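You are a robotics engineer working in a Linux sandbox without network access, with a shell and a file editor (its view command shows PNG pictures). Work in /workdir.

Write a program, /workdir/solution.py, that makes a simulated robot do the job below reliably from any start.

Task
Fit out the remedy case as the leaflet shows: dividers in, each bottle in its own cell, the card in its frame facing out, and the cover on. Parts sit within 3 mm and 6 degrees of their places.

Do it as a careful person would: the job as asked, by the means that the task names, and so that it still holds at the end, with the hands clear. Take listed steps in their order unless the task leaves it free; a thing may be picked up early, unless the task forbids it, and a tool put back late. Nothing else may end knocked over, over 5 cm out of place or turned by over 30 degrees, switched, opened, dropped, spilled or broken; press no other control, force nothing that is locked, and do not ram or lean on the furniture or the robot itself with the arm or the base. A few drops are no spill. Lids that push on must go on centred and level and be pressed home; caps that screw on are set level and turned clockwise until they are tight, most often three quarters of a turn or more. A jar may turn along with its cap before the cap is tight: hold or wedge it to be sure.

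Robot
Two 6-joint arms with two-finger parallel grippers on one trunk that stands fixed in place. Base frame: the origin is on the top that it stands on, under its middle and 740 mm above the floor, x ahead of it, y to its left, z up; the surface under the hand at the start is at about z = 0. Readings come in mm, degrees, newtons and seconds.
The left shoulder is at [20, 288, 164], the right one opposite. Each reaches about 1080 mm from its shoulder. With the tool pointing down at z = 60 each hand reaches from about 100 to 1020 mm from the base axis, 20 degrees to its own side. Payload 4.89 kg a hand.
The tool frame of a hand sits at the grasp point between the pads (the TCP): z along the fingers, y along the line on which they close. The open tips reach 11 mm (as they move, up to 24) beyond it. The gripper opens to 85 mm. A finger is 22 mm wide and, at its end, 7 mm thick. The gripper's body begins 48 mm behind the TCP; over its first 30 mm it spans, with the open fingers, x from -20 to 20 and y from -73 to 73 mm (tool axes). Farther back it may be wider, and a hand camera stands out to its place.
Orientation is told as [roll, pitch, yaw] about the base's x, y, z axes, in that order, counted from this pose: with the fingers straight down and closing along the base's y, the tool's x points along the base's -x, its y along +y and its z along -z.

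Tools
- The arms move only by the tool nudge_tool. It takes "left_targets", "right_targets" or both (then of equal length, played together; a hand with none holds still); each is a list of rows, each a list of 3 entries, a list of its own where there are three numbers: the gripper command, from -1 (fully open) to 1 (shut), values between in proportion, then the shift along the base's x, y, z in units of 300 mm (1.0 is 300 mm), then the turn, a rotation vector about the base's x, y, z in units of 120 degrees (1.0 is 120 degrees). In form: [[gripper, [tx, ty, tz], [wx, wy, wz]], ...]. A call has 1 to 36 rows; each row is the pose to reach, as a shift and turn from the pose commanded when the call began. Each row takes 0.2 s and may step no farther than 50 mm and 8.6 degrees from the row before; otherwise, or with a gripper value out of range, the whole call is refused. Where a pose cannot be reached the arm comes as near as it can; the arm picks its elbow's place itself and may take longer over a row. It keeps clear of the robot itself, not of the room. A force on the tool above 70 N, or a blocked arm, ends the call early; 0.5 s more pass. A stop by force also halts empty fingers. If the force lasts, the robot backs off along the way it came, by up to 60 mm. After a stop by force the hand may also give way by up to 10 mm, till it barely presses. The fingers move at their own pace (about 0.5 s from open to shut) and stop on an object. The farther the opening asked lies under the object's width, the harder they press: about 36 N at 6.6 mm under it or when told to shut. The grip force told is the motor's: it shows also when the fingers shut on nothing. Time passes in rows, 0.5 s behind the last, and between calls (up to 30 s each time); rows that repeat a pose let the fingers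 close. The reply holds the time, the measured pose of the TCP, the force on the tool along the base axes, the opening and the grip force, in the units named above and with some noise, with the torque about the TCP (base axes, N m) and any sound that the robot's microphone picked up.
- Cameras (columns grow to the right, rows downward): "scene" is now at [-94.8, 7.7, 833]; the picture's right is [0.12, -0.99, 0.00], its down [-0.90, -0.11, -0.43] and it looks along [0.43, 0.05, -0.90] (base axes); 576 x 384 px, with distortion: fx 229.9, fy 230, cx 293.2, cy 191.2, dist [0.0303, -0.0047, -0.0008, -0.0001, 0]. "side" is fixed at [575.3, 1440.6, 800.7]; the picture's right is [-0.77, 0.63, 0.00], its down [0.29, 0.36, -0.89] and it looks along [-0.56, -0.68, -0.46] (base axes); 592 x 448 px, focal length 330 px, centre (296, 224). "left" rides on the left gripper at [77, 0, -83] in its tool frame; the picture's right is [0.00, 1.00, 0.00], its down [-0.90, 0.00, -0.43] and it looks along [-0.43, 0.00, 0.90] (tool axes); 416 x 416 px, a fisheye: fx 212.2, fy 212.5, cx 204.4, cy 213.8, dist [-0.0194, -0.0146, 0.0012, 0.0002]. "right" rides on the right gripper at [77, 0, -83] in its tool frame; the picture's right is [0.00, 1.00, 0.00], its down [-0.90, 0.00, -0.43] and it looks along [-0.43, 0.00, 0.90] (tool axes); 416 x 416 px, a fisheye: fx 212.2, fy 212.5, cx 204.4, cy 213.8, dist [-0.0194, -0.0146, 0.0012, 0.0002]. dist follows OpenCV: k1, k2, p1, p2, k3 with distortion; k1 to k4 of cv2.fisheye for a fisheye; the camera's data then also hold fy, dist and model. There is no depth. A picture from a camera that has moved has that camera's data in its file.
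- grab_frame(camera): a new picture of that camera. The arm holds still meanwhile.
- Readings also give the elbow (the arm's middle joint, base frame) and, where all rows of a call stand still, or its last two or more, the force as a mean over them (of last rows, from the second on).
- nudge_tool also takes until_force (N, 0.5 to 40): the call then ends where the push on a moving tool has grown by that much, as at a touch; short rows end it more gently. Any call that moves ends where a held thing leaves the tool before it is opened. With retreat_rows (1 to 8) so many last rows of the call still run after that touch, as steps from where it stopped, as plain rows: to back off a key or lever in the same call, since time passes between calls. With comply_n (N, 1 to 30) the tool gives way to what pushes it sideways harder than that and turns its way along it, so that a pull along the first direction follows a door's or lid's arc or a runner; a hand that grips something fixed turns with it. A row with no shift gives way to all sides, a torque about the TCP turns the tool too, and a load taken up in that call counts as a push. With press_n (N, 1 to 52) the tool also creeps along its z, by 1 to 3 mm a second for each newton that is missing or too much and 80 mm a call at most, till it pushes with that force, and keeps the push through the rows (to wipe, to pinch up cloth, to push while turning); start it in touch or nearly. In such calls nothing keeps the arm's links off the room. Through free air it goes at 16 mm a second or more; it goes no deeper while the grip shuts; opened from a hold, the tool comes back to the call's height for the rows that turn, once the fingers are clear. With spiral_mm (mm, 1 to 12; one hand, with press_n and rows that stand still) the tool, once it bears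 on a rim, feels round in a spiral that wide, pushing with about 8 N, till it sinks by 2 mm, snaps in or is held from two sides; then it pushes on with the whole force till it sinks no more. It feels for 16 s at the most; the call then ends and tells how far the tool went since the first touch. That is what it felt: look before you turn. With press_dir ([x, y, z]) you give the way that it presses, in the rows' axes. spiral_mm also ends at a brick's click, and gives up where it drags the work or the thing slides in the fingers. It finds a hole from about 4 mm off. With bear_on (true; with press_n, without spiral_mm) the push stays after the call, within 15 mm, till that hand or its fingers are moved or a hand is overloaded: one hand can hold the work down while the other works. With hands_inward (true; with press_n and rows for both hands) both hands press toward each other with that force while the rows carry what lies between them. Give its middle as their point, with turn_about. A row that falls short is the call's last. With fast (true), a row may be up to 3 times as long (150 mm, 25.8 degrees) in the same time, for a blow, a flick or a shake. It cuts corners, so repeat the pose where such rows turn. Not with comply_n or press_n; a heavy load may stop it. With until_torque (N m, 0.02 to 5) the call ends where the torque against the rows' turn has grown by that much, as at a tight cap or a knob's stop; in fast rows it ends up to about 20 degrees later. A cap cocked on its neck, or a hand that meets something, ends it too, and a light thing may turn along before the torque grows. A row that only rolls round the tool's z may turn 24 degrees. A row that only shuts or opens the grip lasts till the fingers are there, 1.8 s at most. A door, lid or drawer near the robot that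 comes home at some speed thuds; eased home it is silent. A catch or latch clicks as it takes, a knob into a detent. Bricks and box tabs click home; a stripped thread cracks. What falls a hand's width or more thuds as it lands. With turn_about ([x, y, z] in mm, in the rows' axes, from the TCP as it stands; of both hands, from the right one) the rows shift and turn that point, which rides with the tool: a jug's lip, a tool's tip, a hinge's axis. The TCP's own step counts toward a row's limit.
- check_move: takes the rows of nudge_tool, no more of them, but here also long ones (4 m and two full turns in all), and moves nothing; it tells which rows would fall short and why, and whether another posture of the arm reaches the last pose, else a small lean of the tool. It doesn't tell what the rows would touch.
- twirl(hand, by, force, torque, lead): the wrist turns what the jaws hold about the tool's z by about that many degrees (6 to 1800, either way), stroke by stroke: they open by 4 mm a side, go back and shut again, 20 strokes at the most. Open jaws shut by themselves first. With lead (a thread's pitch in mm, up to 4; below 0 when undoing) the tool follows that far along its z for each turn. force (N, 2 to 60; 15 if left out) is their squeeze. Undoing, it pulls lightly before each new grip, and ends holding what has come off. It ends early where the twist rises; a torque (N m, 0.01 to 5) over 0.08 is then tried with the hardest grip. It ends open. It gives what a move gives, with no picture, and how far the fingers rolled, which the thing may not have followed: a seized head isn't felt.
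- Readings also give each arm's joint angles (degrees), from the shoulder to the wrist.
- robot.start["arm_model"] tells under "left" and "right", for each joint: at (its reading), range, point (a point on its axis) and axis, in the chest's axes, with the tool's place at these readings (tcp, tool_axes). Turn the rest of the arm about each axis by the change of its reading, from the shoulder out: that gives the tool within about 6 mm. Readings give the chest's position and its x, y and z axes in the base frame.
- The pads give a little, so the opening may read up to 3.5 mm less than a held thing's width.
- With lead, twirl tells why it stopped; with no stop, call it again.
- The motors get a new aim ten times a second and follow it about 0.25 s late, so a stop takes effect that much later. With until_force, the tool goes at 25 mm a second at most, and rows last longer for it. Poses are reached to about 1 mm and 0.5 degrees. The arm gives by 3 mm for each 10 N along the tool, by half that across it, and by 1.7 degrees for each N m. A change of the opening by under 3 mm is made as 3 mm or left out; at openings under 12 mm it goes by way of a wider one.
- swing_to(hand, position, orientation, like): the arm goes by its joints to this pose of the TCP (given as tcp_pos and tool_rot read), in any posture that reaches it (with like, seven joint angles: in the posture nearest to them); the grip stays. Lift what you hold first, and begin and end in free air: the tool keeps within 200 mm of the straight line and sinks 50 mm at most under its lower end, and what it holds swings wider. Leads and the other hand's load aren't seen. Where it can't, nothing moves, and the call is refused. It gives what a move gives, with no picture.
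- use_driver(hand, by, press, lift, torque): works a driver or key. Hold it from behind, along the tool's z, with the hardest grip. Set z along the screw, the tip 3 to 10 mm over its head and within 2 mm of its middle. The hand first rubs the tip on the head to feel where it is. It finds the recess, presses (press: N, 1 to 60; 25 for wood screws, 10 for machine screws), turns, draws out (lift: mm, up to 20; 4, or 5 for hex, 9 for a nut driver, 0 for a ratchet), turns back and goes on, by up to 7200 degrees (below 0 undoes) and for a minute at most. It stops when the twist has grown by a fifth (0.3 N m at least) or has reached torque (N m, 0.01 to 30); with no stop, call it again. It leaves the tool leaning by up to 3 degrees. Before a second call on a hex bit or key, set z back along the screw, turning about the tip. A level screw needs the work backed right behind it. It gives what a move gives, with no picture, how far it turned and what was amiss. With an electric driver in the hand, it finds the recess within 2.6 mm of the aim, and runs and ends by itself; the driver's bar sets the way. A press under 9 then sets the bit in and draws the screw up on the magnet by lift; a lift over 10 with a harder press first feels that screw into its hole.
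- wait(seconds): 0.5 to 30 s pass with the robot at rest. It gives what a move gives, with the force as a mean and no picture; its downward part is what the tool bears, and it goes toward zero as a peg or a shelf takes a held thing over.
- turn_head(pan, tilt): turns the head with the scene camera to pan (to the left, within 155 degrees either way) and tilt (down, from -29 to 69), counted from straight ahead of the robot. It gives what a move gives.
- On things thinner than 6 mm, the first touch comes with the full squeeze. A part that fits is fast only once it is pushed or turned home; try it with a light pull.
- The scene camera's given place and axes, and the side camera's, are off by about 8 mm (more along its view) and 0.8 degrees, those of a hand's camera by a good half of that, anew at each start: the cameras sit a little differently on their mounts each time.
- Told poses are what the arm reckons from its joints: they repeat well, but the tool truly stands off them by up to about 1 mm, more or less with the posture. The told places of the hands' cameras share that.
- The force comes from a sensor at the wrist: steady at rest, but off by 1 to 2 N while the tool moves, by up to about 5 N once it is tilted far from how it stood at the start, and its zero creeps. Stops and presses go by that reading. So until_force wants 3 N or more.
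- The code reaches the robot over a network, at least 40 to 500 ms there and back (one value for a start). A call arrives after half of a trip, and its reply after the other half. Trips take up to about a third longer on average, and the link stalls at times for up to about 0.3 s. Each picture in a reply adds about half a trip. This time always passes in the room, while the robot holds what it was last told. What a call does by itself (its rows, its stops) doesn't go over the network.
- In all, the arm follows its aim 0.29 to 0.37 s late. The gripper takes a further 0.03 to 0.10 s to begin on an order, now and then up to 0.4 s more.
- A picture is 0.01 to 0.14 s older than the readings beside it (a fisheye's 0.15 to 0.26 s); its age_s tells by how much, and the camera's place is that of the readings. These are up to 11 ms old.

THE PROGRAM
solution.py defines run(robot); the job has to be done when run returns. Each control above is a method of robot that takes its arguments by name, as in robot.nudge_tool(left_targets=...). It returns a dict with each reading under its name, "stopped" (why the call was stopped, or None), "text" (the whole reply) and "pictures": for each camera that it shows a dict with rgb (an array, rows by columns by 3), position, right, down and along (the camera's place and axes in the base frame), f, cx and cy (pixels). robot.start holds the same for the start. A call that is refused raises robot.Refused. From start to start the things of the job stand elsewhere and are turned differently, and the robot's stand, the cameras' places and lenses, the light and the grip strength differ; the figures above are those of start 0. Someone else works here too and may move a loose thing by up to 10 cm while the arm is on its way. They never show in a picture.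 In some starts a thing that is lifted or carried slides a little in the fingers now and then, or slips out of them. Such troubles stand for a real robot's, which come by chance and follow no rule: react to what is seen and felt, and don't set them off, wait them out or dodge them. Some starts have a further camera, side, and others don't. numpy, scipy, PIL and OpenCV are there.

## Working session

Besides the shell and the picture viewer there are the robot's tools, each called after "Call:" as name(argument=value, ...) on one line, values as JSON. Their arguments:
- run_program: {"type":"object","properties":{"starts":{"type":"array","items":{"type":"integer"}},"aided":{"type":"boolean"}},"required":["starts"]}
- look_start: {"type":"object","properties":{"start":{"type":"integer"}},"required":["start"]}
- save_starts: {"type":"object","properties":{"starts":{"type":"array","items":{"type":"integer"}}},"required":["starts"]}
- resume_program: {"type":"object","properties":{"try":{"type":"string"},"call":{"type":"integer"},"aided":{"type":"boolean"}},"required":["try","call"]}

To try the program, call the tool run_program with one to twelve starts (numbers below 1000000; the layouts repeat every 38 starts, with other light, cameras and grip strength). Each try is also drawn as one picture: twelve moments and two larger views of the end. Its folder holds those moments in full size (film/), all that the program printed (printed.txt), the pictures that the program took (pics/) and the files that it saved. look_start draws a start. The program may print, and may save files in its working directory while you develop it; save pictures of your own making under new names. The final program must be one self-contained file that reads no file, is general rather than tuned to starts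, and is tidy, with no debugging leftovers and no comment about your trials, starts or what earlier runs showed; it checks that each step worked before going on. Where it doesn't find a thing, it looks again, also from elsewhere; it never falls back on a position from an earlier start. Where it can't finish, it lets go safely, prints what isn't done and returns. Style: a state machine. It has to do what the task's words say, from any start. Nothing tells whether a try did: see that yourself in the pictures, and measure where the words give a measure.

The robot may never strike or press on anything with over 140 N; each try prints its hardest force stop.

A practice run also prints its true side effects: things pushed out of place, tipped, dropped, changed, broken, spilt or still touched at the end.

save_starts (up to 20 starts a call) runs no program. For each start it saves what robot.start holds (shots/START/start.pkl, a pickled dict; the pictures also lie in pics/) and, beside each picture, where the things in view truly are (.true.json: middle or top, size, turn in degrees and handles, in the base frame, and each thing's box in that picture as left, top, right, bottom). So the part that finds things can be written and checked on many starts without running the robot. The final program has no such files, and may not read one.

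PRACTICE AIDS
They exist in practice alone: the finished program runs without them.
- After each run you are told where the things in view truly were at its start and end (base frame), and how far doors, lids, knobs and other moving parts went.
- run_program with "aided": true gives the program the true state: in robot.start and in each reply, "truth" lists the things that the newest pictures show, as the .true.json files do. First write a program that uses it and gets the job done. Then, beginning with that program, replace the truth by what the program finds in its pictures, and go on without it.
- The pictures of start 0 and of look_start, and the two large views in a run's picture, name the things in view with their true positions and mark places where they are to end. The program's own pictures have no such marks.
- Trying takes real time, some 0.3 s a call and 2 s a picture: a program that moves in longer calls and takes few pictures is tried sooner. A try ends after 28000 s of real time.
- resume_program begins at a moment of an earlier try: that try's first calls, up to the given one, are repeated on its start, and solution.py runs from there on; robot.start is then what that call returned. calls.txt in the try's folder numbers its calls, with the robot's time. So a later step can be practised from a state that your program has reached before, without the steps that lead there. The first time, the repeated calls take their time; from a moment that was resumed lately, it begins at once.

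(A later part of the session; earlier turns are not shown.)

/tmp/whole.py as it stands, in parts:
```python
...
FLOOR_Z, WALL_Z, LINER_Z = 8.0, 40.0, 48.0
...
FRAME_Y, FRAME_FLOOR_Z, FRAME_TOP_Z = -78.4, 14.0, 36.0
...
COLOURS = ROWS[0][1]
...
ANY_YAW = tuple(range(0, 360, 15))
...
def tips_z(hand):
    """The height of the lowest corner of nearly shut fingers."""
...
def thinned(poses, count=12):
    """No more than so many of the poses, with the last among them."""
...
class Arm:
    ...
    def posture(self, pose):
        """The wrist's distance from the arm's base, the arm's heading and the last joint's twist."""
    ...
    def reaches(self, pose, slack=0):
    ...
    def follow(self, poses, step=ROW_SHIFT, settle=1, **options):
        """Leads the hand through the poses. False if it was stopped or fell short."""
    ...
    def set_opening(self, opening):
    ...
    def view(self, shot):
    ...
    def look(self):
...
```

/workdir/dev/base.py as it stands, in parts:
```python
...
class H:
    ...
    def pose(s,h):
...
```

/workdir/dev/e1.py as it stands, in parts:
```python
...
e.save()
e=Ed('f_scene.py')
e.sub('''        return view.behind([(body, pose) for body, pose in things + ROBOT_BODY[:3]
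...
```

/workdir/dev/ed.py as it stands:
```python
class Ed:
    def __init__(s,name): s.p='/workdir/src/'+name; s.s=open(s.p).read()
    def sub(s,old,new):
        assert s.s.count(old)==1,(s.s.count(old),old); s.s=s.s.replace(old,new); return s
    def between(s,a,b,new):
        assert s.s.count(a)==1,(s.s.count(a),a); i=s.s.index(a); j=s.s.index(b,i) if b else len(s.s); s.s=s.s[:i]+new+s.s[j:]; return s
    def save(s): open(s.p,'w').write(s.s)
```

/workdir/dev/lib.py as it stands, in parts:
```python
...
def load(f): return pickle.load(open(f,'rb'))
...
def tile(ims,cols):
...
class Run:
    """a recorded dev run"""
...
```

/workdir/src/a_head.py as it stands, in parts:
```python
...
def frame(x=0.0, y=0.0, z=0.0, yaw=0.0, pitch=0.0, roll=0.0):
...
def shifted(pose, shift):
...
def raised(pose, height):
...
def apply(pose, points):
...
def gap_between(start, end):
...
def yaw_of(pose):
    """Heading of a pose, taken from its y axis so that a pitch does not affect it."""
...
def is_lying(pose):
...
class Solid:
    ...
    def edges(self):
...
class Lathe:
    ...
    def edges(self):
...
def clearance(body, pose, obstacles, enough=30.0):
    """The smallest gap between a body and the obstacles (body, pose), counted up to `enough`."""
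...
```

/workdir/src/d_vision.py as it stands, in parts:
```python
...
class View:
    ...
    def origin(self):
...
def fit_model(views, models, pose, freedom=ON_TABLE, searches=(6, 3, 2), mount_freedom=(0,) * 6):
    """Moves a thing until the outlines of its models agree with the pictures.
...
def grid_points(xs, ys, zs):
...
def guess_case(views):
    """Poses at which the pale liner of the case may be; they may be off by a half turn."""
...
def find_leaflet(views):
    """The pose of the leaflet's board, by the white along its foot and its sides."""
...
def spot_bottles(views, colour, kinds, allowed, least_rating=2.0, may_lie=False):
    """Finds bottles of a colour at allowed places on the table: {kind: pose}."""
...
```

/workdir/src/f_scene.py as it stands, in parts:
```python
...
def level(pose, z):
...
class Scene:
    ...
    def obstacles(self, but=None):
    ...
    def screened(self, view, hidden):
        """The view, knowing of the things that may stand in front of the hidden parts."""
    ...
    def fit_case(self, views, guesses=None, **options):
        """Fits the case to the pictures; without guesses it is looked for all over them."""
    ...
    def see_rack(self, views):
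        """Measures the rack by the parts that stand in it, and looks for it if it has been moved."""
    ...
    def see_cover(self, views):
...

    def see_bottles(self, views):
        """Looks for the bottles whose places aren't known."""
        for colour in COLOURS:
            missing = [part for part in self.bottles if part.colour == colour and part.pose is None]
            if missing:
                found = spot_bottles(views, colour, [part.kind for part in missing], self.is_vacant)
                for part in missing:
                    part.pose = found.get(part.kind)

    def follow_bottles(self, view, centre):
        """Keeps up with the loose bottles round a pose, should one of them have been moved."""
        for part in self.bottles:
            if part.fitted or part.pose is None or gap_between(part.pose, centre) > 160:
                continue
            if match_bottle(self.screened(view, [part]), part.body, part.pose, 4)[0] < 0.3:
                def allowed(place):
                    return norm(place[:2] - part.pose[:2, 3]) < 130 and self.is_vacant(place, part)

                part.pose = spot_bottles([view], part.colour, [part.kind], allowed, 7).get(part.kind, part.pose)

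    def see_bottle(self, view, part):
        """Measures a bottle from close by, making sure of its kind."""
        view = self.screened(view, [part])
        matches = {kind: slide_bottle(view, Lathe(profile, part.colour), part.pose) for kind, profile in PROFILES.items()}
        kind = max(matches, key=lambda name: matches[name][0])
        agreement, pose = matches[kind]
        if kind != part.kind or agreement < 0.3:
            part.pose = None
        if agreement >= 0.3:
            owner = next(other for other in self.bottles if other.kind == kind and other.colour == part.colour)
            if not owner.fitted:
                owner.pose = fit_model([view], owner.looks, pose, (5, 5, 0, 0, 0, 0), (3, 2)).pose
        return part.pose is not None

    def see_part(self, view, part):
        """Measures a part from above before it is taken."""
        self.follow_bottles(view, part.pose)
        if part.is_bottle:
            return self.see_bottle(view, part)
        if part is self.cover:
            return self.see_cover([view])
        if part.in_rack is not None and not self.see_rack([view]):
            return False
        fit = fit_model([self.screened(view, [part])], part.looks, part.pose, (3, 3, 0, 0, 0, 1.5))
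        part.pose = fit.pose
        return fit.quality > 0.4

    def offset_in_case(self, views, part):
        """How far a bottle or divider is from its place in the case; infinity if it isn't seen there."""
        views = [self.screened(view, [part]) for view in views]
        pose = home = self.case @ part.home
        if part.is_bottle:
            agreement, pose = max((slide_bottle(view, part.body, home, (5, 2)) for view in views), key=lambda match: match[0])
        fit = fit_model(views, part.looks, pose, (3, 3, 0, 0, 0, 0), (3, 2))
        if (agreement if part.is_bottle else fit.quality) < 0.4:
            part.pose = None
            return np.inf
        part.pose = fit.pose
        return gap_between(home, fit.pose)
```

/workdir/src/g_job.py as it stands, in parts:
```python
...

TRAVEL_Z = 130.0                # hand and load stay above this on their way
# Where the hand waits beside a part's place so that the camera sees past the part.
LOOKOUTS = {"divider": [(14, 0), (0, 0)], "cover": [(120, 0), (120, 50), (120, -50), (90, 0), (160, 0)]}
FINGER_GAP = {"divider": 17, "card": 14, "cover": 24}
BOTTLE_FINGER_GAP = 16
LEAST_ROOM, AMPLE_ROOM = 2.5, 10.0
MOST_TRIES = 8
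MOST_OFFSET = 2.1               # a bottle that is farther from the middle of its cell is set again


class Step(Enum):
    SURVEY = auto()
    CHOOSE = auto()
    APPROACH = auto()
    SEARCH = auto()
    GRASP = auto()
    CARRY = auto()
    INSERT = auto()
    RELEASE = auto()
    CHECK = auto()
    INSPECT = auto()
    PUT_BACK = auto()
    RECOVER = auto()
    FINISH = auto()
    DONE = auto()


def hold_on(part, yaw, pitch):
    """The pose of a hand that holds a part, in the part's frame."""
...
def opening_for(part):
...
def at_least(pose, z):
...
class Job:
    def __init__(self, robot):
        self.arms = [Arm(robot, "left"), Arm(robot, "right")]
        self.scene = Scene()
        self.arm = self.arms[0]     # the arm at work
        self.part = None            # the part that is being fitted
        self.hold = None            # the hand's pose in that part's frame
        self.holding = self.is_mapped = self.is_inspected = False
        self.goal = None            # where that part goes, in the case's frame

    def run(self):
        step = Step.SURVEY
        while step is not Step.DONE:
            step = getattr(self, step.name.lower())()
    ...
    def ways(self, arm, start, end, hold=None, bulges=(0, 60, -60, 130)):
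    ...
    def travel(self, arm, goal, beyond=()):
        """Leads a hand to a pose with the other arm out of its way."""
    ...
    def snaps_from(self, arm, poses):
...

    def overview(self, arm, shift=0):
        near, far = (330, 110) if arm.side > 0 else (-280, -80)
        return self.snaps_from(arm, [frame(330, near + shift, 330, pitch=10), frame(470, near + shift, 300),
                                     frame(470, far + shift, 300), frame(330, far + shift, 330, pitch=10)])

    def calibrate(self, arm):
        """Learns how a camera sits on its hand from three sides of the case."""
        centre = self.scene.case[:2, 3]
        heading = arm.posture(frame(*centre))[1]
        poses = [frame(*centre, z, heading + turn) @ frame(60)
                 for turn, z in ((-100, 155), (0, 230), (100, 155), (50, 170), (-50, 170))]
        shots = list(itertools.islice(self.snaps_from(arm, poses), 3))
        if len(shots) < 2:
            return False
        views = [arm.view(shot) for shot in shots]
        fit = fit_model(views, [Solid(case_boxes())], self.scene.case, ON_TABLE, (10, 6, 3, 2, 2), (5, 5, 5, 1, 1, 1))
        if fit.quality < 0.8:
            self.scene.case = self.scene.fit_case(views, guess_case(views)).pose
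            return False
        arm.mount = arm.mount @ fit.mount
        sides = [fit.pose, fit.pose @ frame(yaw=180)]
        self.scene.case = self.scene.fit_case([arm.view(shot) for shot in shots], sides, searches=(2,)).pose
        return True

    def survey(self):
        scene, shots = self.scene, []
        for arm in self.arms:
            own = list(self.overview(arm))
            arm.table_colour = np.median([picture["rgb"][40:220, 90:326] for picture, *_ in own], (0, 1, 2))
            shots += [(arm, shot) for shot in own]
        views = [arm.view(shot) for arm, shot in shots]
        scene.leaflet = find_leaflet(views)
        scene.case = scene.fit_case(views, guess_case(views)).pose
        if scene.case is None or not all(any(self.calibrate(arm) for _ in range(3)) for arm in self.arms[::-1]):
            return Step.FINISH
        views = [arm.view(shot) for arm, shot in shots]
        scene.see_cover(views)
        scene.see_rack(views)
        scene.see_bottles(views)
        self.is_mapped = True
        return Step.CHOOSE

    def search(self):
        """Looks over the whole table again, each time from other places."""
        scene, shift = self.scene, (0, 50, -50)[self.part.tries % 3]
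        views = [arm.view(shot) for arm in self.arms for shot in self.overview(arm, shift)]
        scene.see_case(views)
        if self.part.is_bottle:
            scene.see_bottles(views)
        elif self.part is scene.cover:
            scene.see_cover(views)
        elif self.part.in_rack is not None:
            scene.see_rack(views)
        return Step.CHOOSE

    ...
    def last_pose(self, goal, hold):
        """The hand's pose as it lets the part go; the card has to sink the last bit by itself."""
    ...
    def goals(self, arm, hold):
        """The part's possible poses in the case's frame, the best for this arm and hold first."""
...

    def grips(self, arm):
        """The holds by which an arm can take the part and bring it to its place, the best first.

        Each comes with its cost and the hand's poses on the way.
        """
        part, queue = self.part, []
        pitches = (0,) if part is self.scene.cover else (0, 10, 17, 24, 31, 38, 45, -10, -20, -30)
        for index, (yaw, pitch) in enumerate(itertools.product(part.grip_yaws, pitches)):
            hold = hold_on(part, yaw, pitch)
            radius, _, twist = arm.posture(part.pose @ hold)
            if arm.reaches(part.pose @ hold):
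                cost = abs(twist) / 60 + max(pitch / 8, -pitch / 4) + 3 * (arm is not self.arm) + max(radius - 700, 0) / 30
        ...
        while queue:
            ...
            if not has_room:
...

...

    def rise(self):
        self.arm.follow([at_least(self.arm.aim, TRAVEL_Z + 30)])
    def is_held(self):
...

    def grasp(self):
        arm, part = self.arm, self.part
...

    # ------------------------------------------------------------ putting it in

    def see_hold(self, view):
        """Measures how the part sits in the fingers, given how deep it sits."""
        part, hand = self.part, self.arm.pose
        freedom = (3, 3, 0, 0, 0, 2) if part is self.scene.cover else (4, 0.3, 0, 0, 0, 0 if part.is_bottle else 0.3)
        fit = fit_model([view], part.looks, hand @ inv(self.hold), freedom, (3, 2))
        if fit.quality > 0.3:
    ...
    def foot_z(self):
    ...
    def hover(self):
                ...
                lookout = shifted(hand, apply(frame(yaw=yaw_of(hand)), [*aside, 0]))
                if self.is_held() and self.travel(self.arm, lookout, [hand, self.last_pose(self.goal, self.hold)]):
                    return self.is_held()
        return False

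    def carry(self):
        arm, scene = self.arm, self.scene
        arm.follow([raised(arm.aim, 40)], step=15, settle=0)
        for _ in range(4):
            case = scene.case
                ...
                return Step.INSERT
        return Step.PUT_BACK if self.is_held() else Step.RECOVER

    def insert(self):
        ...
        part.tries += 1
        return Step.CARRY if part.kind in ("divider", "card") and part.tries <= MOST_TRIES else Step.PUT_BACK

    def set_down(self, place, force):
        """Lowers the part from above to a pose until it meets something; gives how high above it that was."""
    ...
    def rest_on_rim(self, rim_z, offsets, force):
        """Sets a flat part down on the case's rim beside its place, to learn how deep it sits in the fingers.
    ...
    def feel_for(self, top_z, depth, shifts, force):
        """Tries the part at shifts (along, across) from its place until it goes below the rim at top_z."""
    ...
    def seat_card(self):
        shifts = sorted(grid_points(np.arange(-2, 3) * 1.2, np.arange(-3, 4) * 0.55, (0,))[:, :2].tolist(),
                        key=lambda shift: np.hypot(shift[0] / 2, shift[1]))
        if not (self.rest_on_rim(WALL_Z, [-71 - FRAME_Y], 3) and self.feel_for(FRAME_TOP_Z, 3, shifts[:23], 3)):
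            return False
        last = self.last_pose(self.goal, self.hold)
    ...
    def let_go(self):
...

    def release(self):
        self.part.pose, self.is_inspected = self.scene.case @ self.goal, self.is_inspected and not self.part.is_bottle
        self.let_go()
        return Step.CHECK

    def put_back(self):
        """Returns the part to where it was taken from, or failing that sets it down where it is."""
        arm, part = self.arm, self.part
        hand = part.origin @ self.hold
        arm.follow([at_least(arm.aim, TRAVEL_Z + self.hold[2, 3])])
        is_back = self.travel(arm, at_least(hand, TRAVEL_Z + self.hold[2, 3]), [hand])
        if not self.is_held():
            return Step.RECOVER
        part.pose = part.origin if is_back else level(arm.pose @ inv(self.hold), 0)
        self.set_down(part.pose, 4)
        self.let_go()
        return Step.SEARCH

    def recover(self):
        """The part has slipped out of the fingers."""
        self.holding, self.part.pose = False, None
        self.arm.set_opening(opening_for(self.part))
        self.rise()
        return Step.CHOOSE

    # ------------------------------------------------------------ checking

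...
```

```bash
cd /workdir/dev; cat > e3.py <<'E'
from ed import Ed
e=Ed('f_scene.py')
e.between("    def see_bottles(self","    def follow_bottles",'''    def see_bottles(self, views, may_lie=False):
        """Looks for the bottles whose places aren't known."""
        views = [self.screened(view, []) for view in views]
        for colour in COLOURS:
            missing = [part for part in self.bottles if part.colour == colour and part.pose is None]
            if missing:
                found = spot_bottles(views, colour, [part.kind for part in missing], self.is_vacant, may_lie=may_lie)
                for part in missing:
                    part.pose = found.get(part.kind)

''')
e.sub('''                owner.pose = fit_model([view], owner.looks, pose, (5, 5, 0, 0, 0, 0), (3, 2)).pose
''','''                freedom = (0, 3, 3, 3, 0, 0) if is_lying(pose) else (5, 5, 0, 0, 0, 0)
                owner.pose = fit_model([view], owner.looks, pose, freedom, (3, 2)).pose
''')
e.between("    def see_part(self","    def offset_in_case",'''    def see_part(self, views, part):
        """Measures a part before it is taken; the first view is from right above it."""
        self.follow_bottles(views[0], part.pose)
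        if part.is_bottle:
            return self.see_bottle(views[0], part)
        if part is self.cover:
            return self.see_cover(views)
        if part.in_rack is not None and not self.see_rack(views):
            return False
        lean = 0 if part.origin is None else 8
        fit = fit_model([self.screened(view, [part]) for view in views], part.looks, part.pose, (3, 3, 0, lean, 0, 1.5))
        part.pose = level(fit.pose, part.pose[2, 3])
        return fit.quality > 0.4

''')
e.save()
e=Ed('g_job.py')
e.sub("BOTTLE_FINGER_GAP = 16\n",'''BOTTLE_FINGER_GAP = 16
PITCHES = (0, 10, 17, 24, 31, 38, 45, -10, -20, -30)
# A lying bottle is taken at a slant (yaw, pitch), so that the hand slants the other way to stand it up.
LYING_GRIPS = ((0, -45), (0, -35), (0, -55), (180, 55))
''')
e.sub("    PUT_BACK = auto()","    SET_ASIDE = auto()")
e.sub('''        self.holding = self.is_mapped = self.is_inspected = False
        self.goal = None            # where that part goes, in the case's frame
''','''        self.goal = None            # where that part goes, in the case's frame
        self.is_direct = True       # whether it goes there without being stood somewhere else first
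        self.holding = self.is_mapped = self.is_inspected = False
        self.surveys = 0
''')
e.between("    def survey(self):","    def search(self):",'''    def survey(self):
        scene, shots = self.scene, []
        self.surveys += 1
        for arm in self.arms:
            own = list(self.overview(arm, self.surveys))
            arm.table_colour = np.median([picture["rgb"][40:220, 90:326] for picture, *_ in own], (0, 1, 2))
            shots += [(arm, shot) for shot in own]
        views = [arm.view(shot) for arm, shot in shots]
        scene.leaflet = find_leaflet(views)
        scene.case = scene.fit_case(views).pose
        if not all(any(self.calibrate(arm) for _ in range(3)) for arm in self.arms[::-1]):
            return Step.SURVEY if self.surveys < 3 else Step.FINISH
        views = [arm.view(shot) for arm, shot in shots]
        scene.see_cover(views)
        scene.see_rack(views)
        scene.see_bottles(views)
        self.is_mapped = True
        return Step.CHOOSE

''')
e.sub('''    def overview(self, arm, shift=0):
        near, far = (330, 110) if arm.side > 0 else (-280, -80)
''','''    def overview(self, arm, attempt):
        """Pictures of an arm's half of the table; each attempt takes them from other places."""
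        near, far = (330, 110) if arm.side > 0 else (-280, -80)
        shift = (-50, 0, 50)[attempt % 3]
''')
e.sub("self.scene.fit_case(views, guess_case(views)).pose","self.scene.fit_case(views).pose")
e.sub('''        """Looks over the whole table again, each time from other places."""
        scene, shift = self.scene, (0, 50, -50)[self.part.tries % 3]
        views = [arm.view(shot) for arm in self.arms for shot in self.overview(arm, shift)]
''','''        """Looks over the whole table again."""
        scene = self.scene
        views = [arm.view(shot) for arm in self.arms for shot in self.overview(arm, self.part.tries + 1)]
''')
e.sub('''        if self.part.is_bottle:
            scene.see_bottles(views)
''','''        if self.part.is_bottle:
            scene.see_bottles(views, may_lie=True)
''')
e.between("    def grips(self, arm):","    def rise(self):",'''    def stands(self, arm, hold):
        """Poses on free and handy spots of the table at which the arm can stand a bottle."""
        part = self.part
        places = grid_points(range(200, 440, 40), range(-280, 300, 40), (0,))
        for place in sorted(places, key=lambda place: norm(place - (340, arm.side * 200, 0))):
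            if clearance(part.body, frame(*place), self.scene.obstacles(part), STAND_ROOM) >= STAND_ROOM:
                poses = sorted((frame(*place, yaw) for yaw in ANY_YAW), key=lambda pose: abs(arm.posture(pose @ hold)[2]))
                yield from itertools.islice((pose for pose in poses[:12:2] if arm.reaches(pose @ hold)
                                             and self.room(pose @ hold, opening_for(part), part) >= AMPLE_ROOM), 1)

    def endings(self, arm, hold):
        """The best two poses at which the hand can let the part go."""
        if self.is_direct:
            return [self.last_pose(goal, hold) for goal in self.goals(arm, hold)[:2]]
        return [pose @ hold for pose in itertools.islice(self.stands(arm, hold), 2)]

    def grips(self, arm):
        """The holds by which an arm can take the part and bring it on, the best first.

        Each comes with its cost and the hand's poses on the way.
        """
        part, queue = self.part, []
        options = LYING_GRIPS if is_lying(part.pose) else itertools.product(part.grip_yaws, (0,) if part is self.scene.cover else PITCHES)
        for index, (yaw, pitch) in enumerate(options):
            hold = hold_on(part, yaw, pitch)
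            radius, _, twist = arm.posture(part.pose @ hold)
            if arm.reaches(part.pose @ hold):
                slant = index if is_lying(part.pose) else max(pitch / 8, -pitch / 4)
                cost = abs(twist) / 60 + slant + 3 * (arm is not self.arm) + max(radius - 700, 0) / 30
                heapq.heappush(queue, (cost, index, False, hold))
        while queue:
            cost, index, has_room, hold = heapq.heappop(queue)
            hand = part.pose @ hold
            if not has_room:
                room = self.room(hand, opening_for(part), part)
                if room >= LEAST_ROOM:
                    heapq.heappush(queue, (cost + AMPLE_ROOM - room, index, True, hold))
                continue
            for last in self.endings(arm, hold):
                start, end = (at_least(pose, TRAVEL_Z + hold[2, 3]) for pose in (hand, last))
                if way := next(self.ways(arm, start, end, hold, (60, 0, 130)), None):
                    yield cost, hold, [hand, start, *thinned(way), last]
                    if part.is_bottle:
                        break

    def reach_part(self, is_direct):
        """Brings a hand over the part. The arms take turns at trying a number of holds."""
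        self.is_direct = is_direct
        options = {arm: self.grips(arm) for arm in self.arms}
        for count in (1, 6, 12, 25, 25):
            batches = [(list(itertools.islice(options[arm], count)), arm) for arm in self.arms]
            for batch, arm in sorted((entry for entry in batches if entry[0]), key=lambda entry: entry[0][0][0]):
                for _, self.hold, poses in batch:
                    if self.travel(arm, at_least(poses[0], TRAVEL_Z + 30), poses):
                        return True
        return False

    def approach(self):
        part, expected = self.part, self.part.pose
        if not (not is_lying(expected) and self.reach_part(True) or part.is_bottle and self.reach_part(False)):
            return Step.SEARCH
        arm, hold = self.arm, self.hold
        arm.set_opening(opening_for(part))
        views = [arm.look()]
        if part is self.scene.card:
            beside = [arm.aim @ frame(y=side * 55) for side in (1, -1)]
            views += map(arm.view, itertools.islice(self.snaps_from(arm, beside), 1))
        if not self.scene.see_part(views, part):
            return Step.SEARCH
        if gap_between(expected, part.pose) > 10 or self.room(part.pose @ hold, arm.opening, part) < LEAST_ROOM - 1:
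            return Step.CHOOSE
        if part.is_bottle and not is_lying(part.pose):
            part.pose, self.hold = part.pose @ frame(yaw=yaw_of(hold)), frame(yaw=-yaw_of(hold)) @ hold
        return Step.GRASP

''')
e.sub("LEAST_ROOM, AMPLE_ROOM = 2.5, 10.0","LEAST_ROOM, AMPLE_ROOM, STAND_ROOM = 2.5, 10.0, 35.0")
e.between("    def grasp(self):","    # ------------------------------------------------------------ putting it in",'''    def is_gripped(self):
        """Whether the fingers are as far apart as the part is wide where they should hold it."""
        return abs(self.arm.width - self.part.width + 0.5) < (1.0 if self.part.width < 6 else 4)

    def grasp(self):
        arm, part = self.arm, self.part
        hand = part.pose @ self.hold
        above = raised(hand, apply(part.pose, part.body.edges[0])[:, 2].max() + 8 - tips_z(hand))
        if arm.follow([raised(hand, arm.aim[2, 3] - hand[2, 3]), above], 25, 0) and arm.follow([hand], 5, until_force=6):
            arm.set_opening(0)
            if self.is_gripped():
                self.holding, part.origin = True, part.pose
                self.hold = inv(part.pose) @ shifted(hand, [0, 0, arm.pose[2, 3] - hand[2, 3]])
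                self.see_hold(arm.look())
                return Step.CARRY if self.is_direct else Step.SET_ASIDE
            arm.set_opening(opening_for(part))
        self.rise()
        return Step.CHOOSE

    def lift(self, extra=0):
        self.arm.follow([at_least(self.arm.aim, TRAVEL_Z + self.hold[2, 3] + extra)], step=15)

''')
e.sub('''        freedom = (3, 3, 0, 0, 0, 2) if part is self.scene.cover else (4, 0.3, 0, 0, 0, 0 if part.is_bottle else 0.3)
''','''        freedom = HOLD_FREEDOM.get(part.kind, BOTTLE_HOLD_FREEDOM)
''')
e.sub("PITCHES = (0, 10,",'''# How far a part may sit off in the fingers, along and about its own axes.
HOLD_FREEDOM = {"divider": (4, 0.3, 0, 0, 0, 0.3), "card": (0.4, 0.3, 0, 0, 0, 0.3), "cover": (3, 3, 0, 0, 0, 2)}
BOTTLE_HOLD_FREEDOM = (4, 0.3, 0, 0, 0, 0)
PITCHES = (0, 10,''')
e.sub('''                if self.is_held() and self.travel(self.arm, lookout, [hand, self.last_pose(self.goal, self.hold)]):
                    return self.is_held()
''','''                if self.is_gripped() and self.travel(self.arm, lookout, [hand, self.last_pose(self.goal, self.hold)]):
                    return self.is_gripped()
''')
e.sub("        arm.follow([raised(arm.aim, 40)], step=15, settle=0)\n","        self.lift()\n")
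e.sub("        return Step.PUT_BACK if self.is_held() else Step.RECOVER","        return Step.SET_ASIDE if self.is_held() else Step.RECOVER")
e.sub("and part.tries <= MOST_TRIES else Step.PUT_BACK","and part.tries <= MOST_TRIES else Step.SET_ASIDE")
e.sub('''        shifts = sorted(grid_points(np.arange(-2, 3) * 1.2, np.arange(-3, 4) * 0.55, (0,))[:, :2].tolist(),
                        key=lambda shift: np.hypot(shift[0] / 2, shift[1]))
        if not (self.rest_on_rim(WALL_Z, [-71 - FRAME_Y], 3) and self.feel_for(FRAME_TOP_Z, 3, shifts[:23], 3)):
''','''        shifts = sorted(grid_points(np.arange(-5, 6) * 1.2, np.arange(-3, 4) * 0.55, (0,))[:, :2].tolist(),
                        key=lambda shift: np.hypot(shift[0] / 2.5, shift[1]))
        if not (self.rest_on_rim(WALL_Z, [-71 - FRAME_Y], 3) and self.feel_for(FRAME_TOP_Z, 3, shifts[:25 * self.part.tries], 3)):
''')
e.between("    def release(self):","    def recover(self):",'''    def release(self):
        part = self.part
        part.pose, part.in_rack = self.scene.case @ self.goal, None
        self.is_inspected &= not part.is_bottle
        self.let_go()
        return Step.CHECK

    def set_aside(self):
        """Stands the part where it was taken from, or a bottle on a free spot; failing that, where it is."""
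        arm, part = self.arm, self.part
        self.lift(SAG)
        places = itertools.chain([part.origin] * self.is_direct, self.stands(arm, self.hold) if part.is_bottle else [])
        for place in itertools.islice(places, 12):
            hand = place @ self.hold
            if not self.is_held() or self.travel(arm, at_least(hand, arm.aim[2, 3]), [hand]):
                break
        else:
            place = raised(part.origin, 0) if not self.is_direct else level(arm.pose @ inv(self.hold), 0)
        if not self.is_held():
            return Step.RECOVER
        self.set_down(place, 4)
        part.pose = place
        self.let_go()
        return Step.CHOOSE if part.is_bottle else Step.SEARCH

''')
e.sub("TRAVEL_Z = 130.0                # hand and load stay above this on their way\n","TRAVEL_Z = 130.0                # hand and load stay above this on their way\nSAG = 40.0                      # how far a part may have slid down and still hang in the fingers\n")
e.save()
E
python3 e3.py; cd ..; python3 dev/log.py 021_start37 207 225; python3 dev/log.py 021_start36 148 185;
```

```text
#207 pic
fit see_case q 0.93 n 765 at [309.5,-9.5,0,0,0,-93.9] moved [-0.1,0.5,0,0,0,-0]
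fit offset_in_case q 0.73 n 64 at [355.3,9.3,8,0,0,-93.9] moved [0.9,-0.3,0,0,0,0]
CHOOSE
APPROACH blue dropper bottle
#208 check fails: left hand would fall short: row 9,10,11,12,13,14,15,16 (row 9: the arm would meet the other arm; short by 37 mm and 3 degrees; another post
#209 check fails: left hand would fall short: row 9,10,11,12 (row 9: the arm would meet the other arm; short by 37 mm and 3 degrees; no clear posture reaches the
  (8 failed checks)
#217 420s l rows 17  pos [449.1,286.3,600.2] rot [0.2,0.2,-0.4] F [1.1,-0.5,-0.4] T [0.06,0.15,0.01] w 35.2
#218 check fails: right hand would fall short: row 18 (row 18: the arm would meet the robot's body; short by 18 mm and 0 degrees; another posture of the arm reaches
#220 check fails: left hand would fall short: row 10,11,12,13,14,15,16 (row 10: the arm would meet the other arm; short by 14 mm and 1 degrees; another postur
#148 pic
fit see_case q 0.88 n 672 at [225.9,-68.9,0,0,0,-94.9] moved [0.7,-0.6,0,0,0,-0.1]
fit offset_in_case q 0.96 n 97 at [223,-112.8,8,0,0,-4.9] moved [0.9,0,0,0,0,0]
CHOOSE
APPROACH short divider 3
#150 292s l rows 15  pos [64.5,179.4,159.8] rot [-0.1,10,-94.3] F [0.9,-0.9,-0.2] T [0.15,0.11,0.01] w 16.8
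#151 294s l rows 3  pos [64.6,179.3,159.7] rot [-0.1,10,-94.3] F [1,-1,-0.4] T [0.17,0.13,0.02] w 20.7
#152 pic
fit see_rack q 0.97 n 122 at [136.2,176.6,0,0,0,-94.6] moved [0.6,-0.7,0,0,0,-0.3]
fit see_part q 1.00 n 91 at [64.5,182.3,6,0,0,-94.6] moved [0.1,0.1,0,0,0,-0]
GRASP short divider 3
#153 296s l rows 5  pos [64.1,179.6,71.5] rot [-0.1,10.1,-94.8] F [0.8,-0.8,0.5] T [0.11,0.11,0.02] w 20.7
#154 298s l rows 7 uf6} pos [64.4,179,42.8] rot [-0.1,10,-94.8] F [0.8,-0.6,-0.3] T [0.11,0.12,0.02] w 20.7
#155 299s l rows 3  pos [64.5,178.9,42.8] rot [0,10,-94.8] F [1.5,-0.7,-0.1] T [0.08,0.12,0.03] w 4.1
#156 pic
held short divider [0.5,0.2,-21] tilt 0
fit see_hold q 0.61 n 122 at [64.2,182.3,6,0,0,-95] moved [-0.4,-0.6,0,0,0,-0.2]
CARRY short divider 3
#157 301s l rows 3  pos [64.5,178.8,82.3] rot [-0.1,10,-94.8] F [0.7,-0.3,-0.3] T [0.05,0.1,0] w 4.1
#159 305s l rows 16  pos [247.6,-25.8,167] rot [0.5,10.2,-4.6] F [0.6,0.1,0.3] T [0,0.08,0.02] w 4.1
#160 pic
held short divider [0.1,0.3,-21.3] tilt 1
fit see_case q 0.88 n 818 at [224.8,-68.2,0,0,0,-94.8] moved [-0.6,-1.1,0,0,0,0.1]
INSERT short divider 3
#162 307s l rows 3  pos [235.6,19.6,98.7] rot [0,9.8,-4.7] F [1.6,0.4,0.9] T [-0.04,0.18,0.04] w 4.1
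#163 311s l rows 19 uf14} pos [236,19.2,84.9] rot [0,10,-4.7] F [0.3,-0.7,2.4] T [0.08,0.01,0.02] w 4.1 STOP stopped in row 15 (left hand): the force on the tool changed by as much as was asked; the commanded pose now lies on the 
#164 313s l rows 6  pos [231.1,-23.6,89.3] rot [0,9.9,-4.7] F [0,0.5,0.9] T [-0.06,-0.02,0.02] w 4.1
#165 pic
held short divider [0.3,0.3,-25.6] tilt 0
fit see_hold q 0.57 n 116 at [227.8,-23.7,52.4,0,-0.1,-5.2] moved [0,0.2,0,0,0,-0.3]
fit see_case q 0.80 n 693 at [225.3,-68,0,0,0,-94.8] moved [-0.2,0.5,0,0,0,0.1]
#166 315s l rows 2  pos [232.4,-23.7,89.6] rot [0.3,11.9,-4.1] F [0.6,0.9,0.5] T [-0.09,0.06,0.04] w 4.1
#167 322s l rows 36 uf8} pos [232.9,-23.6,77] rot [0,12.8,-4.1] F [2.8,0.9,2.9] T [-0.01,0.19,-0.01] w 4.1
#168 328s l rows 22 uf8} pos [234.8,-24.1,71.5] rot [0,10.4,-4.2] F [-0.2,-1,0.1] T [0,0.1,-0.01] w 4.1
#169 329s l rows 2  pos [233.7,-24,72.1] rot [-0.1,10,-4.3] F [1.3,-1,0.2] T [0.01,0.13,-0.01] w 4.1
#170 334s l rows 26 uf14} pos [234.6,-24.1,49.1] rot [0,10.3,-4.3] F [1,0,2.1] T [0,0.15,0.02] w 4.1 STOP stopped in row 22 (left hand): the force on the tool changed by as much as was asked; the commanded pose now lies on the row
#171 335s l rows 2  pos [234.4,-24.4,50] rot [-0.1,9.9,-3.9] F [0,-0.8,0] T [-0.01,0.13,-0.04] w 4.1
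#172 338s l rows 26 uf14} pos [234.6,-23.5,49.2] rot [-0.1,9.9,-4] F [0.1,-2.3,1.9] T [-0.06,0.2,-0.03] w 4.1 STOP stopped in row 14 (left hand): the force on the tool changed by as much as was asked; the commanded pose now lies o
#173 340s l rows 2  pos [234.6,-23.5,49.3] rot [0.3,9.9,-4.1] F [0.9,-0.2,0.6] T [-0.03,0.15,0.05] w 4.1
#174 343s l rows 26 uf14} pos [234.9,-23.3,49.2] rot [0.3,10,-4.1] F [0.7,0.9,1.8] T [-0.14,0.13,0.04] w 4.1 STOP stopped in row 13 (left hand): the force on the tool changed by as much as was asked; the commanded pose now lies on
CARRY short divider 3
#175 344s l rows 3  pos [234.6,-23,89.4] rot [0.3,9.9,-4.1] F [0.6,-0.1,0.3] T [0.02,0.07,0] w 4.1
#177 346s l rows 5  pos [248.2,-25.5,166.8] rot [0,10,-4.1] F [0.2,0.1,0.6] T [-0.01,0,0.02] w 4.1
#178 pic
held short divider [0.1,0.2,-25.2] tilt 0
fit see_case q 0.89 n 810 at [227.1,-67.8,0,0,0,-94.7] moved [-0.4,-0.3,0,0,0,0.1]
INSERT short divider 3
#180 348s l rows 3  pos [237.9,19.8,98.8] rot [0,10,-4.1] F [0.8,0.4,0.3] T [-0.03,0.09,0.03] w 4.1
#181 351s l rows 19 uf14} pos [238.2,19.6,88.9] rot [0,10,-4.1] F [1.1,-0.4,1.3] T [0.04,0.13,0.02] w 4.1 STOP stopped in row 12 (left hand): the force on the tool changed by as much as was asked; the commanded pose now lies on th
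#182 353s l rows 6  pos [233.3,-23.6,93.7] rot [0,10,-4.1] F [1,0.8,0.7] T [-0.11,0.11,0.04] w 4.1
#183 pic
held short divider [1,0.4,-24.9] tilt 0
fit see_hold q 0.58 n 115 at [229.8,-24.1,52.8,0,0,-4.7] moved [-0.1,-0.3,-0,0,0,-0.1]
fit see_case q 0.81 n 661 at [227.6,-67.8,0,0,0,-94.7] moved [-0.1,0.5,0,0,0,-0]
#184 355s l rows 2  pos [234.9,-23.6,93.9] rot [0.3,12,-4.1] F [1.2,0.1,0.3] T [0,0.15,0.02] w 4.1
#185 363s l rows 36 uf8} pos [235.1,-23.9,80.1] rot [-0.1,12.6,-4.2] F [0.4,0.8,1] T [0.05,0.03,0.03] w 4.1
```

```bash
cd /workdir/dev; cat > e4.py <<'E'
from ed import Ed
e=Ed('g_job.py')
e.sub('''            place = raised(part.origin, 0) if not self.is_direct else level(arm.pose @ inv(self.hold), 0)
''','''            place = raised(arm.pose @ inv(self.hold), part.origin[2, 3] - self.foot_z())
''')
e.sub("        return Step.CHOOSE if part.is_bottle else Step.SEARCH\n","        return Step.SEARCH if self.is_direct else Step.CHOOSE\n")
e.sub('''        if gap_between(expected, part.pose) > 10 or self.room(part.pose @ hold, arm.opening, part) < LEAST_ROOM - 1:
            return Step.CHOOSE
        if part.is_bottle and not is_lying(part.pose):
            part.pose, self.hold = part.pose @ frame(yaw=yaw_of(hold)), frame(yaw=-yaw_of(hold)) @ hold
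        return Step.GRASP
''','''        if gap_between(expected, part.pose) > 10 or is_lying(expected) != is_lying(part.pose):
            return Step.CHOOSE
        if part.is_bottle and not is_lying(part.pose):
            part.pose, self.hold = frame(*part.pose[:3, 3], yaw_of(expected @ hold)), frame(yaw=-yaw_of(hold)) @ hold
        return Step.GRASP if self.room(part.pose @ self.hold, arm.opening, part) >= LEAST_ROOM - 1 else Step.CHOOSE
''')
e.save()
E
python3 e4.py; cd ..; python3 dev/build.py dev "stop=blue pill bottle" resume=021_start3:345
```

```text
resume at (345, 'recover')
```

Call:
resume_program(try="021_start3", call=345, aided=true)

```text
start 3: the program ran to its end; ended at 796 s after 72 calls; force stops 0; side effects: none; picture: runs/022_start3/film.png
truly, at the start (base frame, mm): walnut remedy case middle [191.0, 196.0, 24.0], turned -179.0 degrees; long divider middle [356.0, 410.0, 22.0], turned -93.0 degrees; long divider middle [392.0, 408.0, 22.0], turned -93.0 degrees; short divider middle [248.0, 416.0, 22.0], turned -93.0 degrees; short divider middle [284.0, 414.0, 22.0], turned -93.0 degrees; short divider middle [320.0, 412.0, 22.0], turned -93.0 degrees; yarrow dropper bottle middle [390.0, 43.0, 52.0], turned -15.0 degrees; arnica dropper bottle middle [322.0, -242.0, 52.0], turned -112.0 degrees; valerian dropper bottle middle [96.0, -134.0, 52.0], turned 21.0 degrees; nettle dropper bottle middle [462.0, -143.0, 52.0], turned 25.0 degrees; sage spray bottle middle [125.0, 44.0, 47.0], turned -117.0 degrees; chamomile spray bottle middle [314.0, 64.0, 47.0], turned 103.0 degrees; hawthorn spray bottle middle [328.0, -146.0, 47.0], turned -6.0 degrees; juniper spray bottle middle [477.0, 4.0, 47.0], turned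 -45.0 degrees; skullcap pill bottle middle [460.0, -76.0, 35.0], turned 125.0 degrees; fennel pill bottle middle [323.0, -40.0, 35.0], turned -127.0 degrees
truly, at the end (base frame, mm): walnut remedy case middle [189.0, 195.0, 24.0], turned -180.0 degrees; long divider middle [189.0, 213.0, 24.0], turned -180.0 degrees; long divider middle [189.0, 169.0, 24.0], turned -180.0 degrees; short divider middle [233.0, 192.0, 24.0], turned -89.0 degrees; short divider middle [145.0, 191.0, 24.0], turned 91.0 degrees; short divider middle [189.0, 191.0, 24.0], turned 90.0 degrees; yarrow dropper bottle middle [255.0, 146.0, 60.0], turned 0.0 degrees; arnica dropper bottle middle [210.0, 148.0, 60.0], turned -97.0 degrees; valerian dropper bottle middle [166.0, 146.0, 60.0], turned -9.0 degrees; nettle dropper bottle middle [123.0, 147.0, 60.0], turned 44.0 degrees; sage spray bottle middle [255.0, 191.0, 55.0], turned -116.0 degrees; chamomile spray bottle middle [211.0, 191.0, 55.0], turned 103.0 degrees; hawthorn spray bottle middle [166.0, 193.0, 55.0], turned -85.0 degrees; juniper spray bottle middle [123.0, 190.0, 55.0], turned -30.0 degrees; skullcap pill bottle middle [255.0, 234.0, 43.0], turned -16.0 degrees; fennel pill bottle middle [323.0, -40.0, 35.0], turned -127.0 degrees
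solution.py:1029: UserWarning: Gimbal lock detected. Setting third angle to zero since it is not possible to uniquely determine all angles.
  owner.pose = fit_model([view], owner.looks, pose, freedom, (3, 2)).pose
calls 417 real 208 cpu 12 tries 1111111111111400000
```

```bash
cd /workdir; python3 dev/log.py 022_start3 372 420 | cut -c1-170
```

```text
#372 696s r rows 9  pos [470.2,-130.2,300.3] rot [-0.1,0,0] F [0.1,-0.1,0.1] T [0.02,0,-0.02] w 42
#373 pic
#375 699s r rows 7  pos [330.2,-129.8,330.1] rot [0,10.1,0] F [0.2,-0.2,1.3] T [0.08,0,-0.06] w 42
#376 pic
fit see_case q 0.71 n 3149 at [188.7,191,0,0,0,-179.5] moved [0.3,-0.3,0,0,0,0.2]
cpu 6.6
CHOOSE
APPROACH blue pill bottle
#377 check fails: right hand would fall short: row 23 (row 23: the arm would meet the robot's body; short by 77 mm and 0 degrees; another posture of the arm reaches
#379 check fails: right hand would fall short: row 23 (row 23: the arm would meet the robot's body; short by 24 mm and 0 degrees; no clear posture reaches the last
#382 710s r rows 12  pos [502,-167.1,160.3] rot [-0.1,35,-64.7] F [0.5,-2.4,1.1] T [0.24,0.05,-0.12] w 42
#383 712s r rows 3  pos [501.9,-167,160.3] rot [-0.1,34.9,-64.6] F [0.7,-2.4,1.1] T [0.24,0.08,-0.1] w 42
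#384 pic
fit see_bottle q 0.74 n 86 at [468.3,-96.4,17.1,63.2,90,0] moved [0,2.2,-0.1,1.7,0,0]
GRASP blue pill bottle
#385 715s r rows 5  pos [503.1,-165.2,68.5] rot [0,34.9,-63.1] F [0.4,-1.5,1.2] T [0.16,0.03,-0.1] w 42
#386 717s r rows 9 uf6} pos [503,-165.8,30.9] rot [0,34.9,-63.1] F [0.9,-2.3,1.4] T [0.2,0.1,-0.09] w 42
#387 719s r rows 3  pos [503,-165.8,31] rot [0,34.9,-63.1] F [1,-2.5,2] T [0.24,0.08,-0.12] w 26.7
#388 pic
fit see_hold q 0.66 n 96 at [468.3,-96.6,19.3,-0,89.9,-63.1] moved [-2.4,0.4,0,0,0,0]
SET_ASIDE blue pill bottle
#389 724s r rows 16  pos [503.2,-165.2,247.5] rot [0,34.9,-63.1] F [0.8,-2.3,0.3] T [0.24,0.08,-0.13] w 26.7
TRUTH skullcap pill bottle [484,-126,17] yaw -153 -> [483,-126,233] yaw -157 tilt 88
#391 732s r rows 36  pos [350,-200,248] rot [0.3,-39.9,64.4] F [1.2,-4,-2] T [0.55,0.09,0.21] w 26.7
TRUTH skullcap pill bottle [484,-126,233] yaw -157 -> [351,-198,201] yaw -86 tilt 13
#392 735s r rows 9  pos [320,-211.8,247.5] rot [0.3,-54.9,89.7] F [2.2,-4.9,-0.7] T [0.44,0.24,0.18] w 26.7
#393 736s r rows 2  pos [320.1,-211.8,247.5] rot [0.3,-54.9,89.6] F [2.1,-4.9,-0.8] T [0.46,0.22,0.15] w 26.7
#394 744s r rows 36 uf4} pos [321,-211.5,81.3] rot [-0.4,-54.8,90.3] F [2,-4.5,-0.4] T [0.37,0.24,0.14] w 26.7
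#395 745s r rows 8 uf4} pos [321.3,-211.4,79.8] rot [-0.5,-54.8,90.4] F [1.8,-5,0.7] T [0.36,0.16,0.1] w 26.7 STOP stopped in row 3 (right hand): the force on the tool ch
#396 747s r rows 3  pos [321.2,-211.4,79.8] rot [-0.5,-54.8,90.4] F [1.8,-4.7,0.5] T [0.34,0.2,0.12] w 37.5
#397 749s r rows 5  pos [320.5,-211.3,159.8] rot [-0.2,-55.1,90.3] F [1.8,-4.6,-0.4] T [0.43,0.2,0.11] w 37.5
CHOOSE
APPROACH blue pill bottle
#399 758s l rows 36  pos [-57.7,814,600.3] rot [-0.3,-0.1,125.6] F [0.8,-0.3,-1.4] T [0.06,0.13,0.01] w 16.8
#400 761s l rows 13  pos [-282.2,649.8,600.6] rot [-0.4,0.1,164.8] F [0.3,-1,-0.7] T [0.17,0.06,0] w 16.8
#402 767s r rows 25  pos [319.9,-200,159.8] rot [0.2,-0.4,15] F [0.5,-0.3,-0.1] T [0.07,0.08,-0.03] w 37.5
#403 769s r rows 3  pos [320,-200,159.8] rot [0.2,-0.4,15] F [0.4,-0.1,-0.2] T [0.05,0.06,-0.04] w 41.7
#404 pic
fit see_bottle q 0.55 n 82 at [321.3,-196.1,0,0,0,90] moved [0.4,0,0,0,0,0]
GRASP blue pill bottle
#405 771s r rows 4  pos [320.5,-195.9,100.9] rot [0,0.3,15] F [0.1,-0.2,0.5] T [0.05,0.02,-0.01] w 41.7
#406 773s r rows 6 uf6} pos [321.6,-195.9,78.6] rot [0.2,-0.3,15] F [-0.3,-0.1,0.3] T [0.03,-0.04,-0.03] w 41.7
#407 775s r rows 3  pos [321.5,-195.9,78.8] rot [0.2,-0.3,15] F [-0.1,0,0.7] T [0,-0.02,-0.03] w 26.1
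#408 pic
held skullcap pill  [-0.7,-0.1,-43.8] tilt 0
fit see_hold q 0.55 n 99 at [322.6,-195.3,0,0.2,-0.3,15] moved [0.8,0,0,0,0,0]
CARRY blue pill bottle
#409 778s r rows 10  pos [320.8,-196.7,209.1] rot [0.2,-0.3,15] F [0.3,0.1,-0.7] T [0.01,0.03,-0.04] w 26.1
#411 783s r rows 16  pos [253.7,235.2,208.6] rot [0.2,0.1,60.5] F [-0.1,-0.4,-0.9] T [0.08,-0.03,-0.02] w 26.1
TRUTH skullcap pill bottle [321,-196,165] yaw -62 -> [253,235,165] yaw -16 tilt 1
#412 pic
held skullcap pill  [0,-0.5,-43.6] tilt 1
fit see_case q 0.88 n 793 at [189,191,0,0,0,-179.6] moved [-0.2,-0,0,0,0,-0.1]
INSERT blue pill bottle
#413 785s r rows 2  pos [253.8,235.1,208.7] rot [0.2,0.1,60.5] F [-0.1,-0.8,-0.9] T [0.11,-0.03,-0.01] w 26.1
#414 792s r rows 35 uf3.5} pos [254.9,235,86.7] rot [-0.3,-0.1,60.5] F [-0.4,0,1.1] T [0,-0.05,-0.02] w 26.1 STOP stopped in row 33 (right hand): the force on the tool ch
RELEASE blue pill bottle
#415 794s r rows 3  pos [254.9,235,86.7] rot [-0.3,-0.1,60.5] F [-0.3,0,0.6] T [0.01,-0.03,-0.03] w 38.1
#416 796s r rows 5  pos [254.4,234.5,159.9] rot [-0.3,-0.1,60.5] F [-0.2,-0.4,-0.5] T [0.07,-0.03,-0.04] w 38.1
CHECK blue pill bottle
#417 pic
fit see_case q 0.82 n 804 at [189,191,0,0,0,-179.6] moved [0,-0,0,0,0,-0]
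fit offset_in_case q 0.76 n 55 at [254.9,234.4,8,0,0,-179.6] moved [-0.4,-1.3,0,0,0,-0]
```

View /workdir/runs/022_start3/film.png

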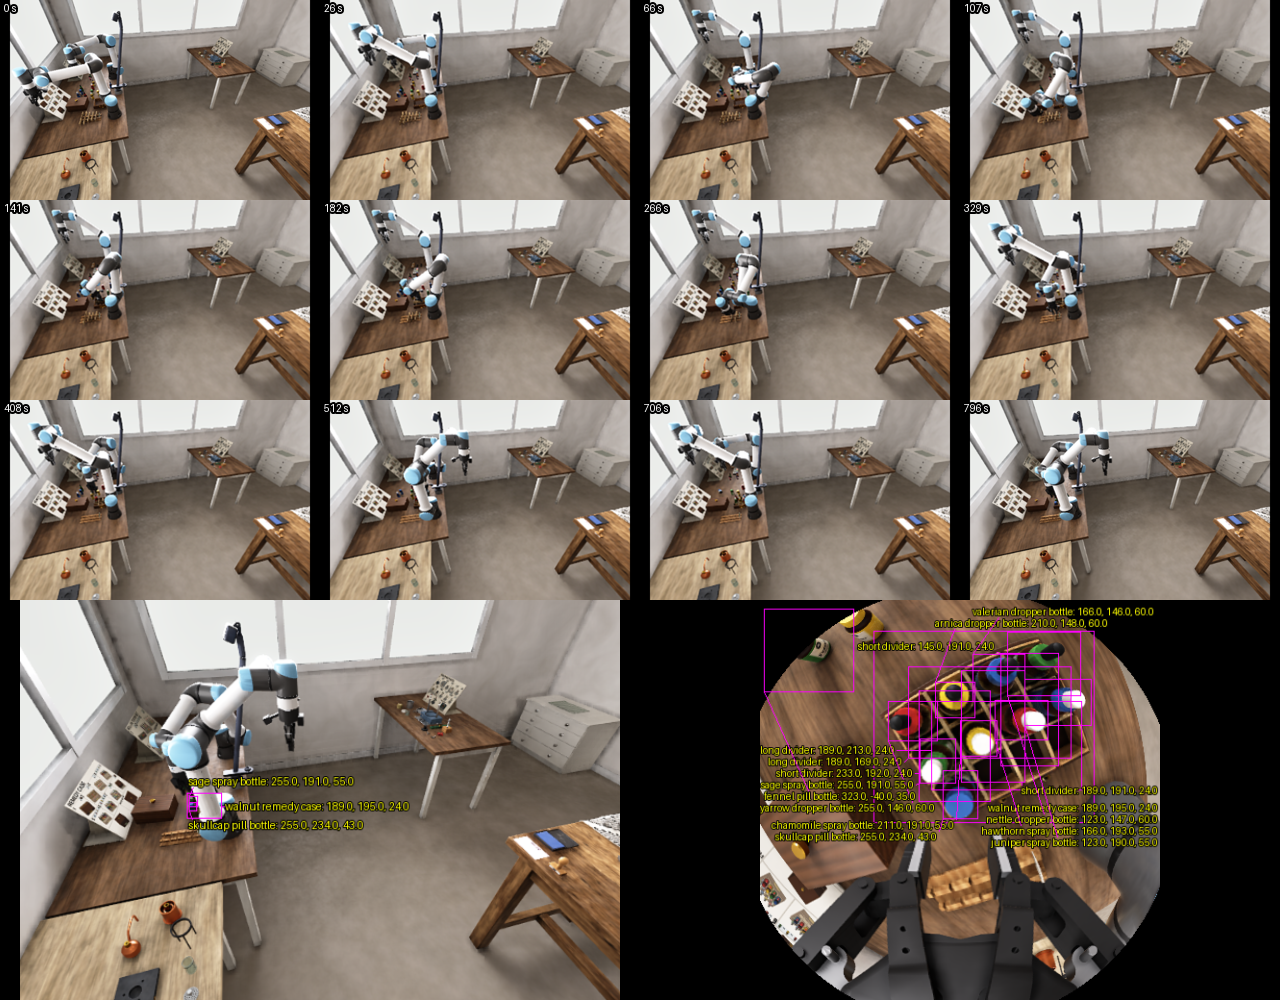

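```bash
cd /workdir/dev; cat > t35.py <<'E'
from lib import *
r=Run('021_start3'); st=r.rec[0][2]
for h in ('left','right'):
    m=st['arm_model'][h]; print(h,m['at'],m['range']); print(np.array(m['point'])); print(np.array(m['axis'])); print(m['tcp'],m['tool_axes'])
p=load('/workdir/shots/34/start.pkl')['pictures']
save(tile([cv2.resize(np.array(p[c]['rgb']),None,fx=1.6,fy=1.6) for c in ('scene','side')],2),'/workdir/v/arm.png')
E
python3 t35.py
```

```text
left [-22.33, 3.58, 0.0, 84.92, 88.49, 90.02, -22.33] [[-170.0, 170.0], [-95.0, 112.0], [0.0, 0.0], [2.0, 164.0], [-66.0, 273.0], [-170.0, 170.0], [-175.0, 175.0]]
[[ 60.  420.    0. ]
 [112.4 292.4   0. ]
 [112.4 292.4   0. ]
 [ 87.2 423.6 424.2]
 [449.6 572.5 434.5]
 [497.9 455.  434.5]
 [590.4 493.1 334.5]]
[[ 0.    0.   -1.  ]
 [-0.38  0.93  0.  ]
 [ 0.    0.    0.  ]
 [-0.38  0.93  0.  ]
 [ 0.38 -0.93  0.  ]
 [ 0.93  0.38  0.  ]
 [ 0.   -0.    1.  ]]
[590.4, 493.1, 192.4] [[-1.0, 0.0, 0.0002], [0.0, 1.0, 0.0003], [-0.0002, 0.0003, -1.0]]
right [39.44, 5.82, 0.0, 87.07, 92.86, 90.02, 39.44] [[-170.0, 170.0], [-95.0, 112.0], [0.0, 0.0], [2.0, 164.0], [-66.0, 273.0], [-170.0, 170.0], [-175.0, 175.0]]
[[  60.  -420.     0. ]
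 [ -27.7 -313.4    0. ]
 [ -27.7 -313.4    0. ]
 [  88.8 -387.2  422.8]
 [ 391.2 -138.5  403.1]
 [ 310.5  -40.4  403.1]
 [ 387.7   23.   303. ]]
[[ 0.    0.    1.  ]
 [-0.64  0.77  0.  ]
 [ 0.    0.    0.  ]
 [-0.64  0.77  0.  ]
 [ 0.64 -0.77  0.  ]
 [-0.77 -0.64  0.  ]
 [-0.   -0.   -1.  ]]
[387.7, 23.0, 161.0] [[-1.0, 0.0, 0.0003], [0.0, 1.0, -0.0006], [-0.0003, -0.0006, -1.0]]
```

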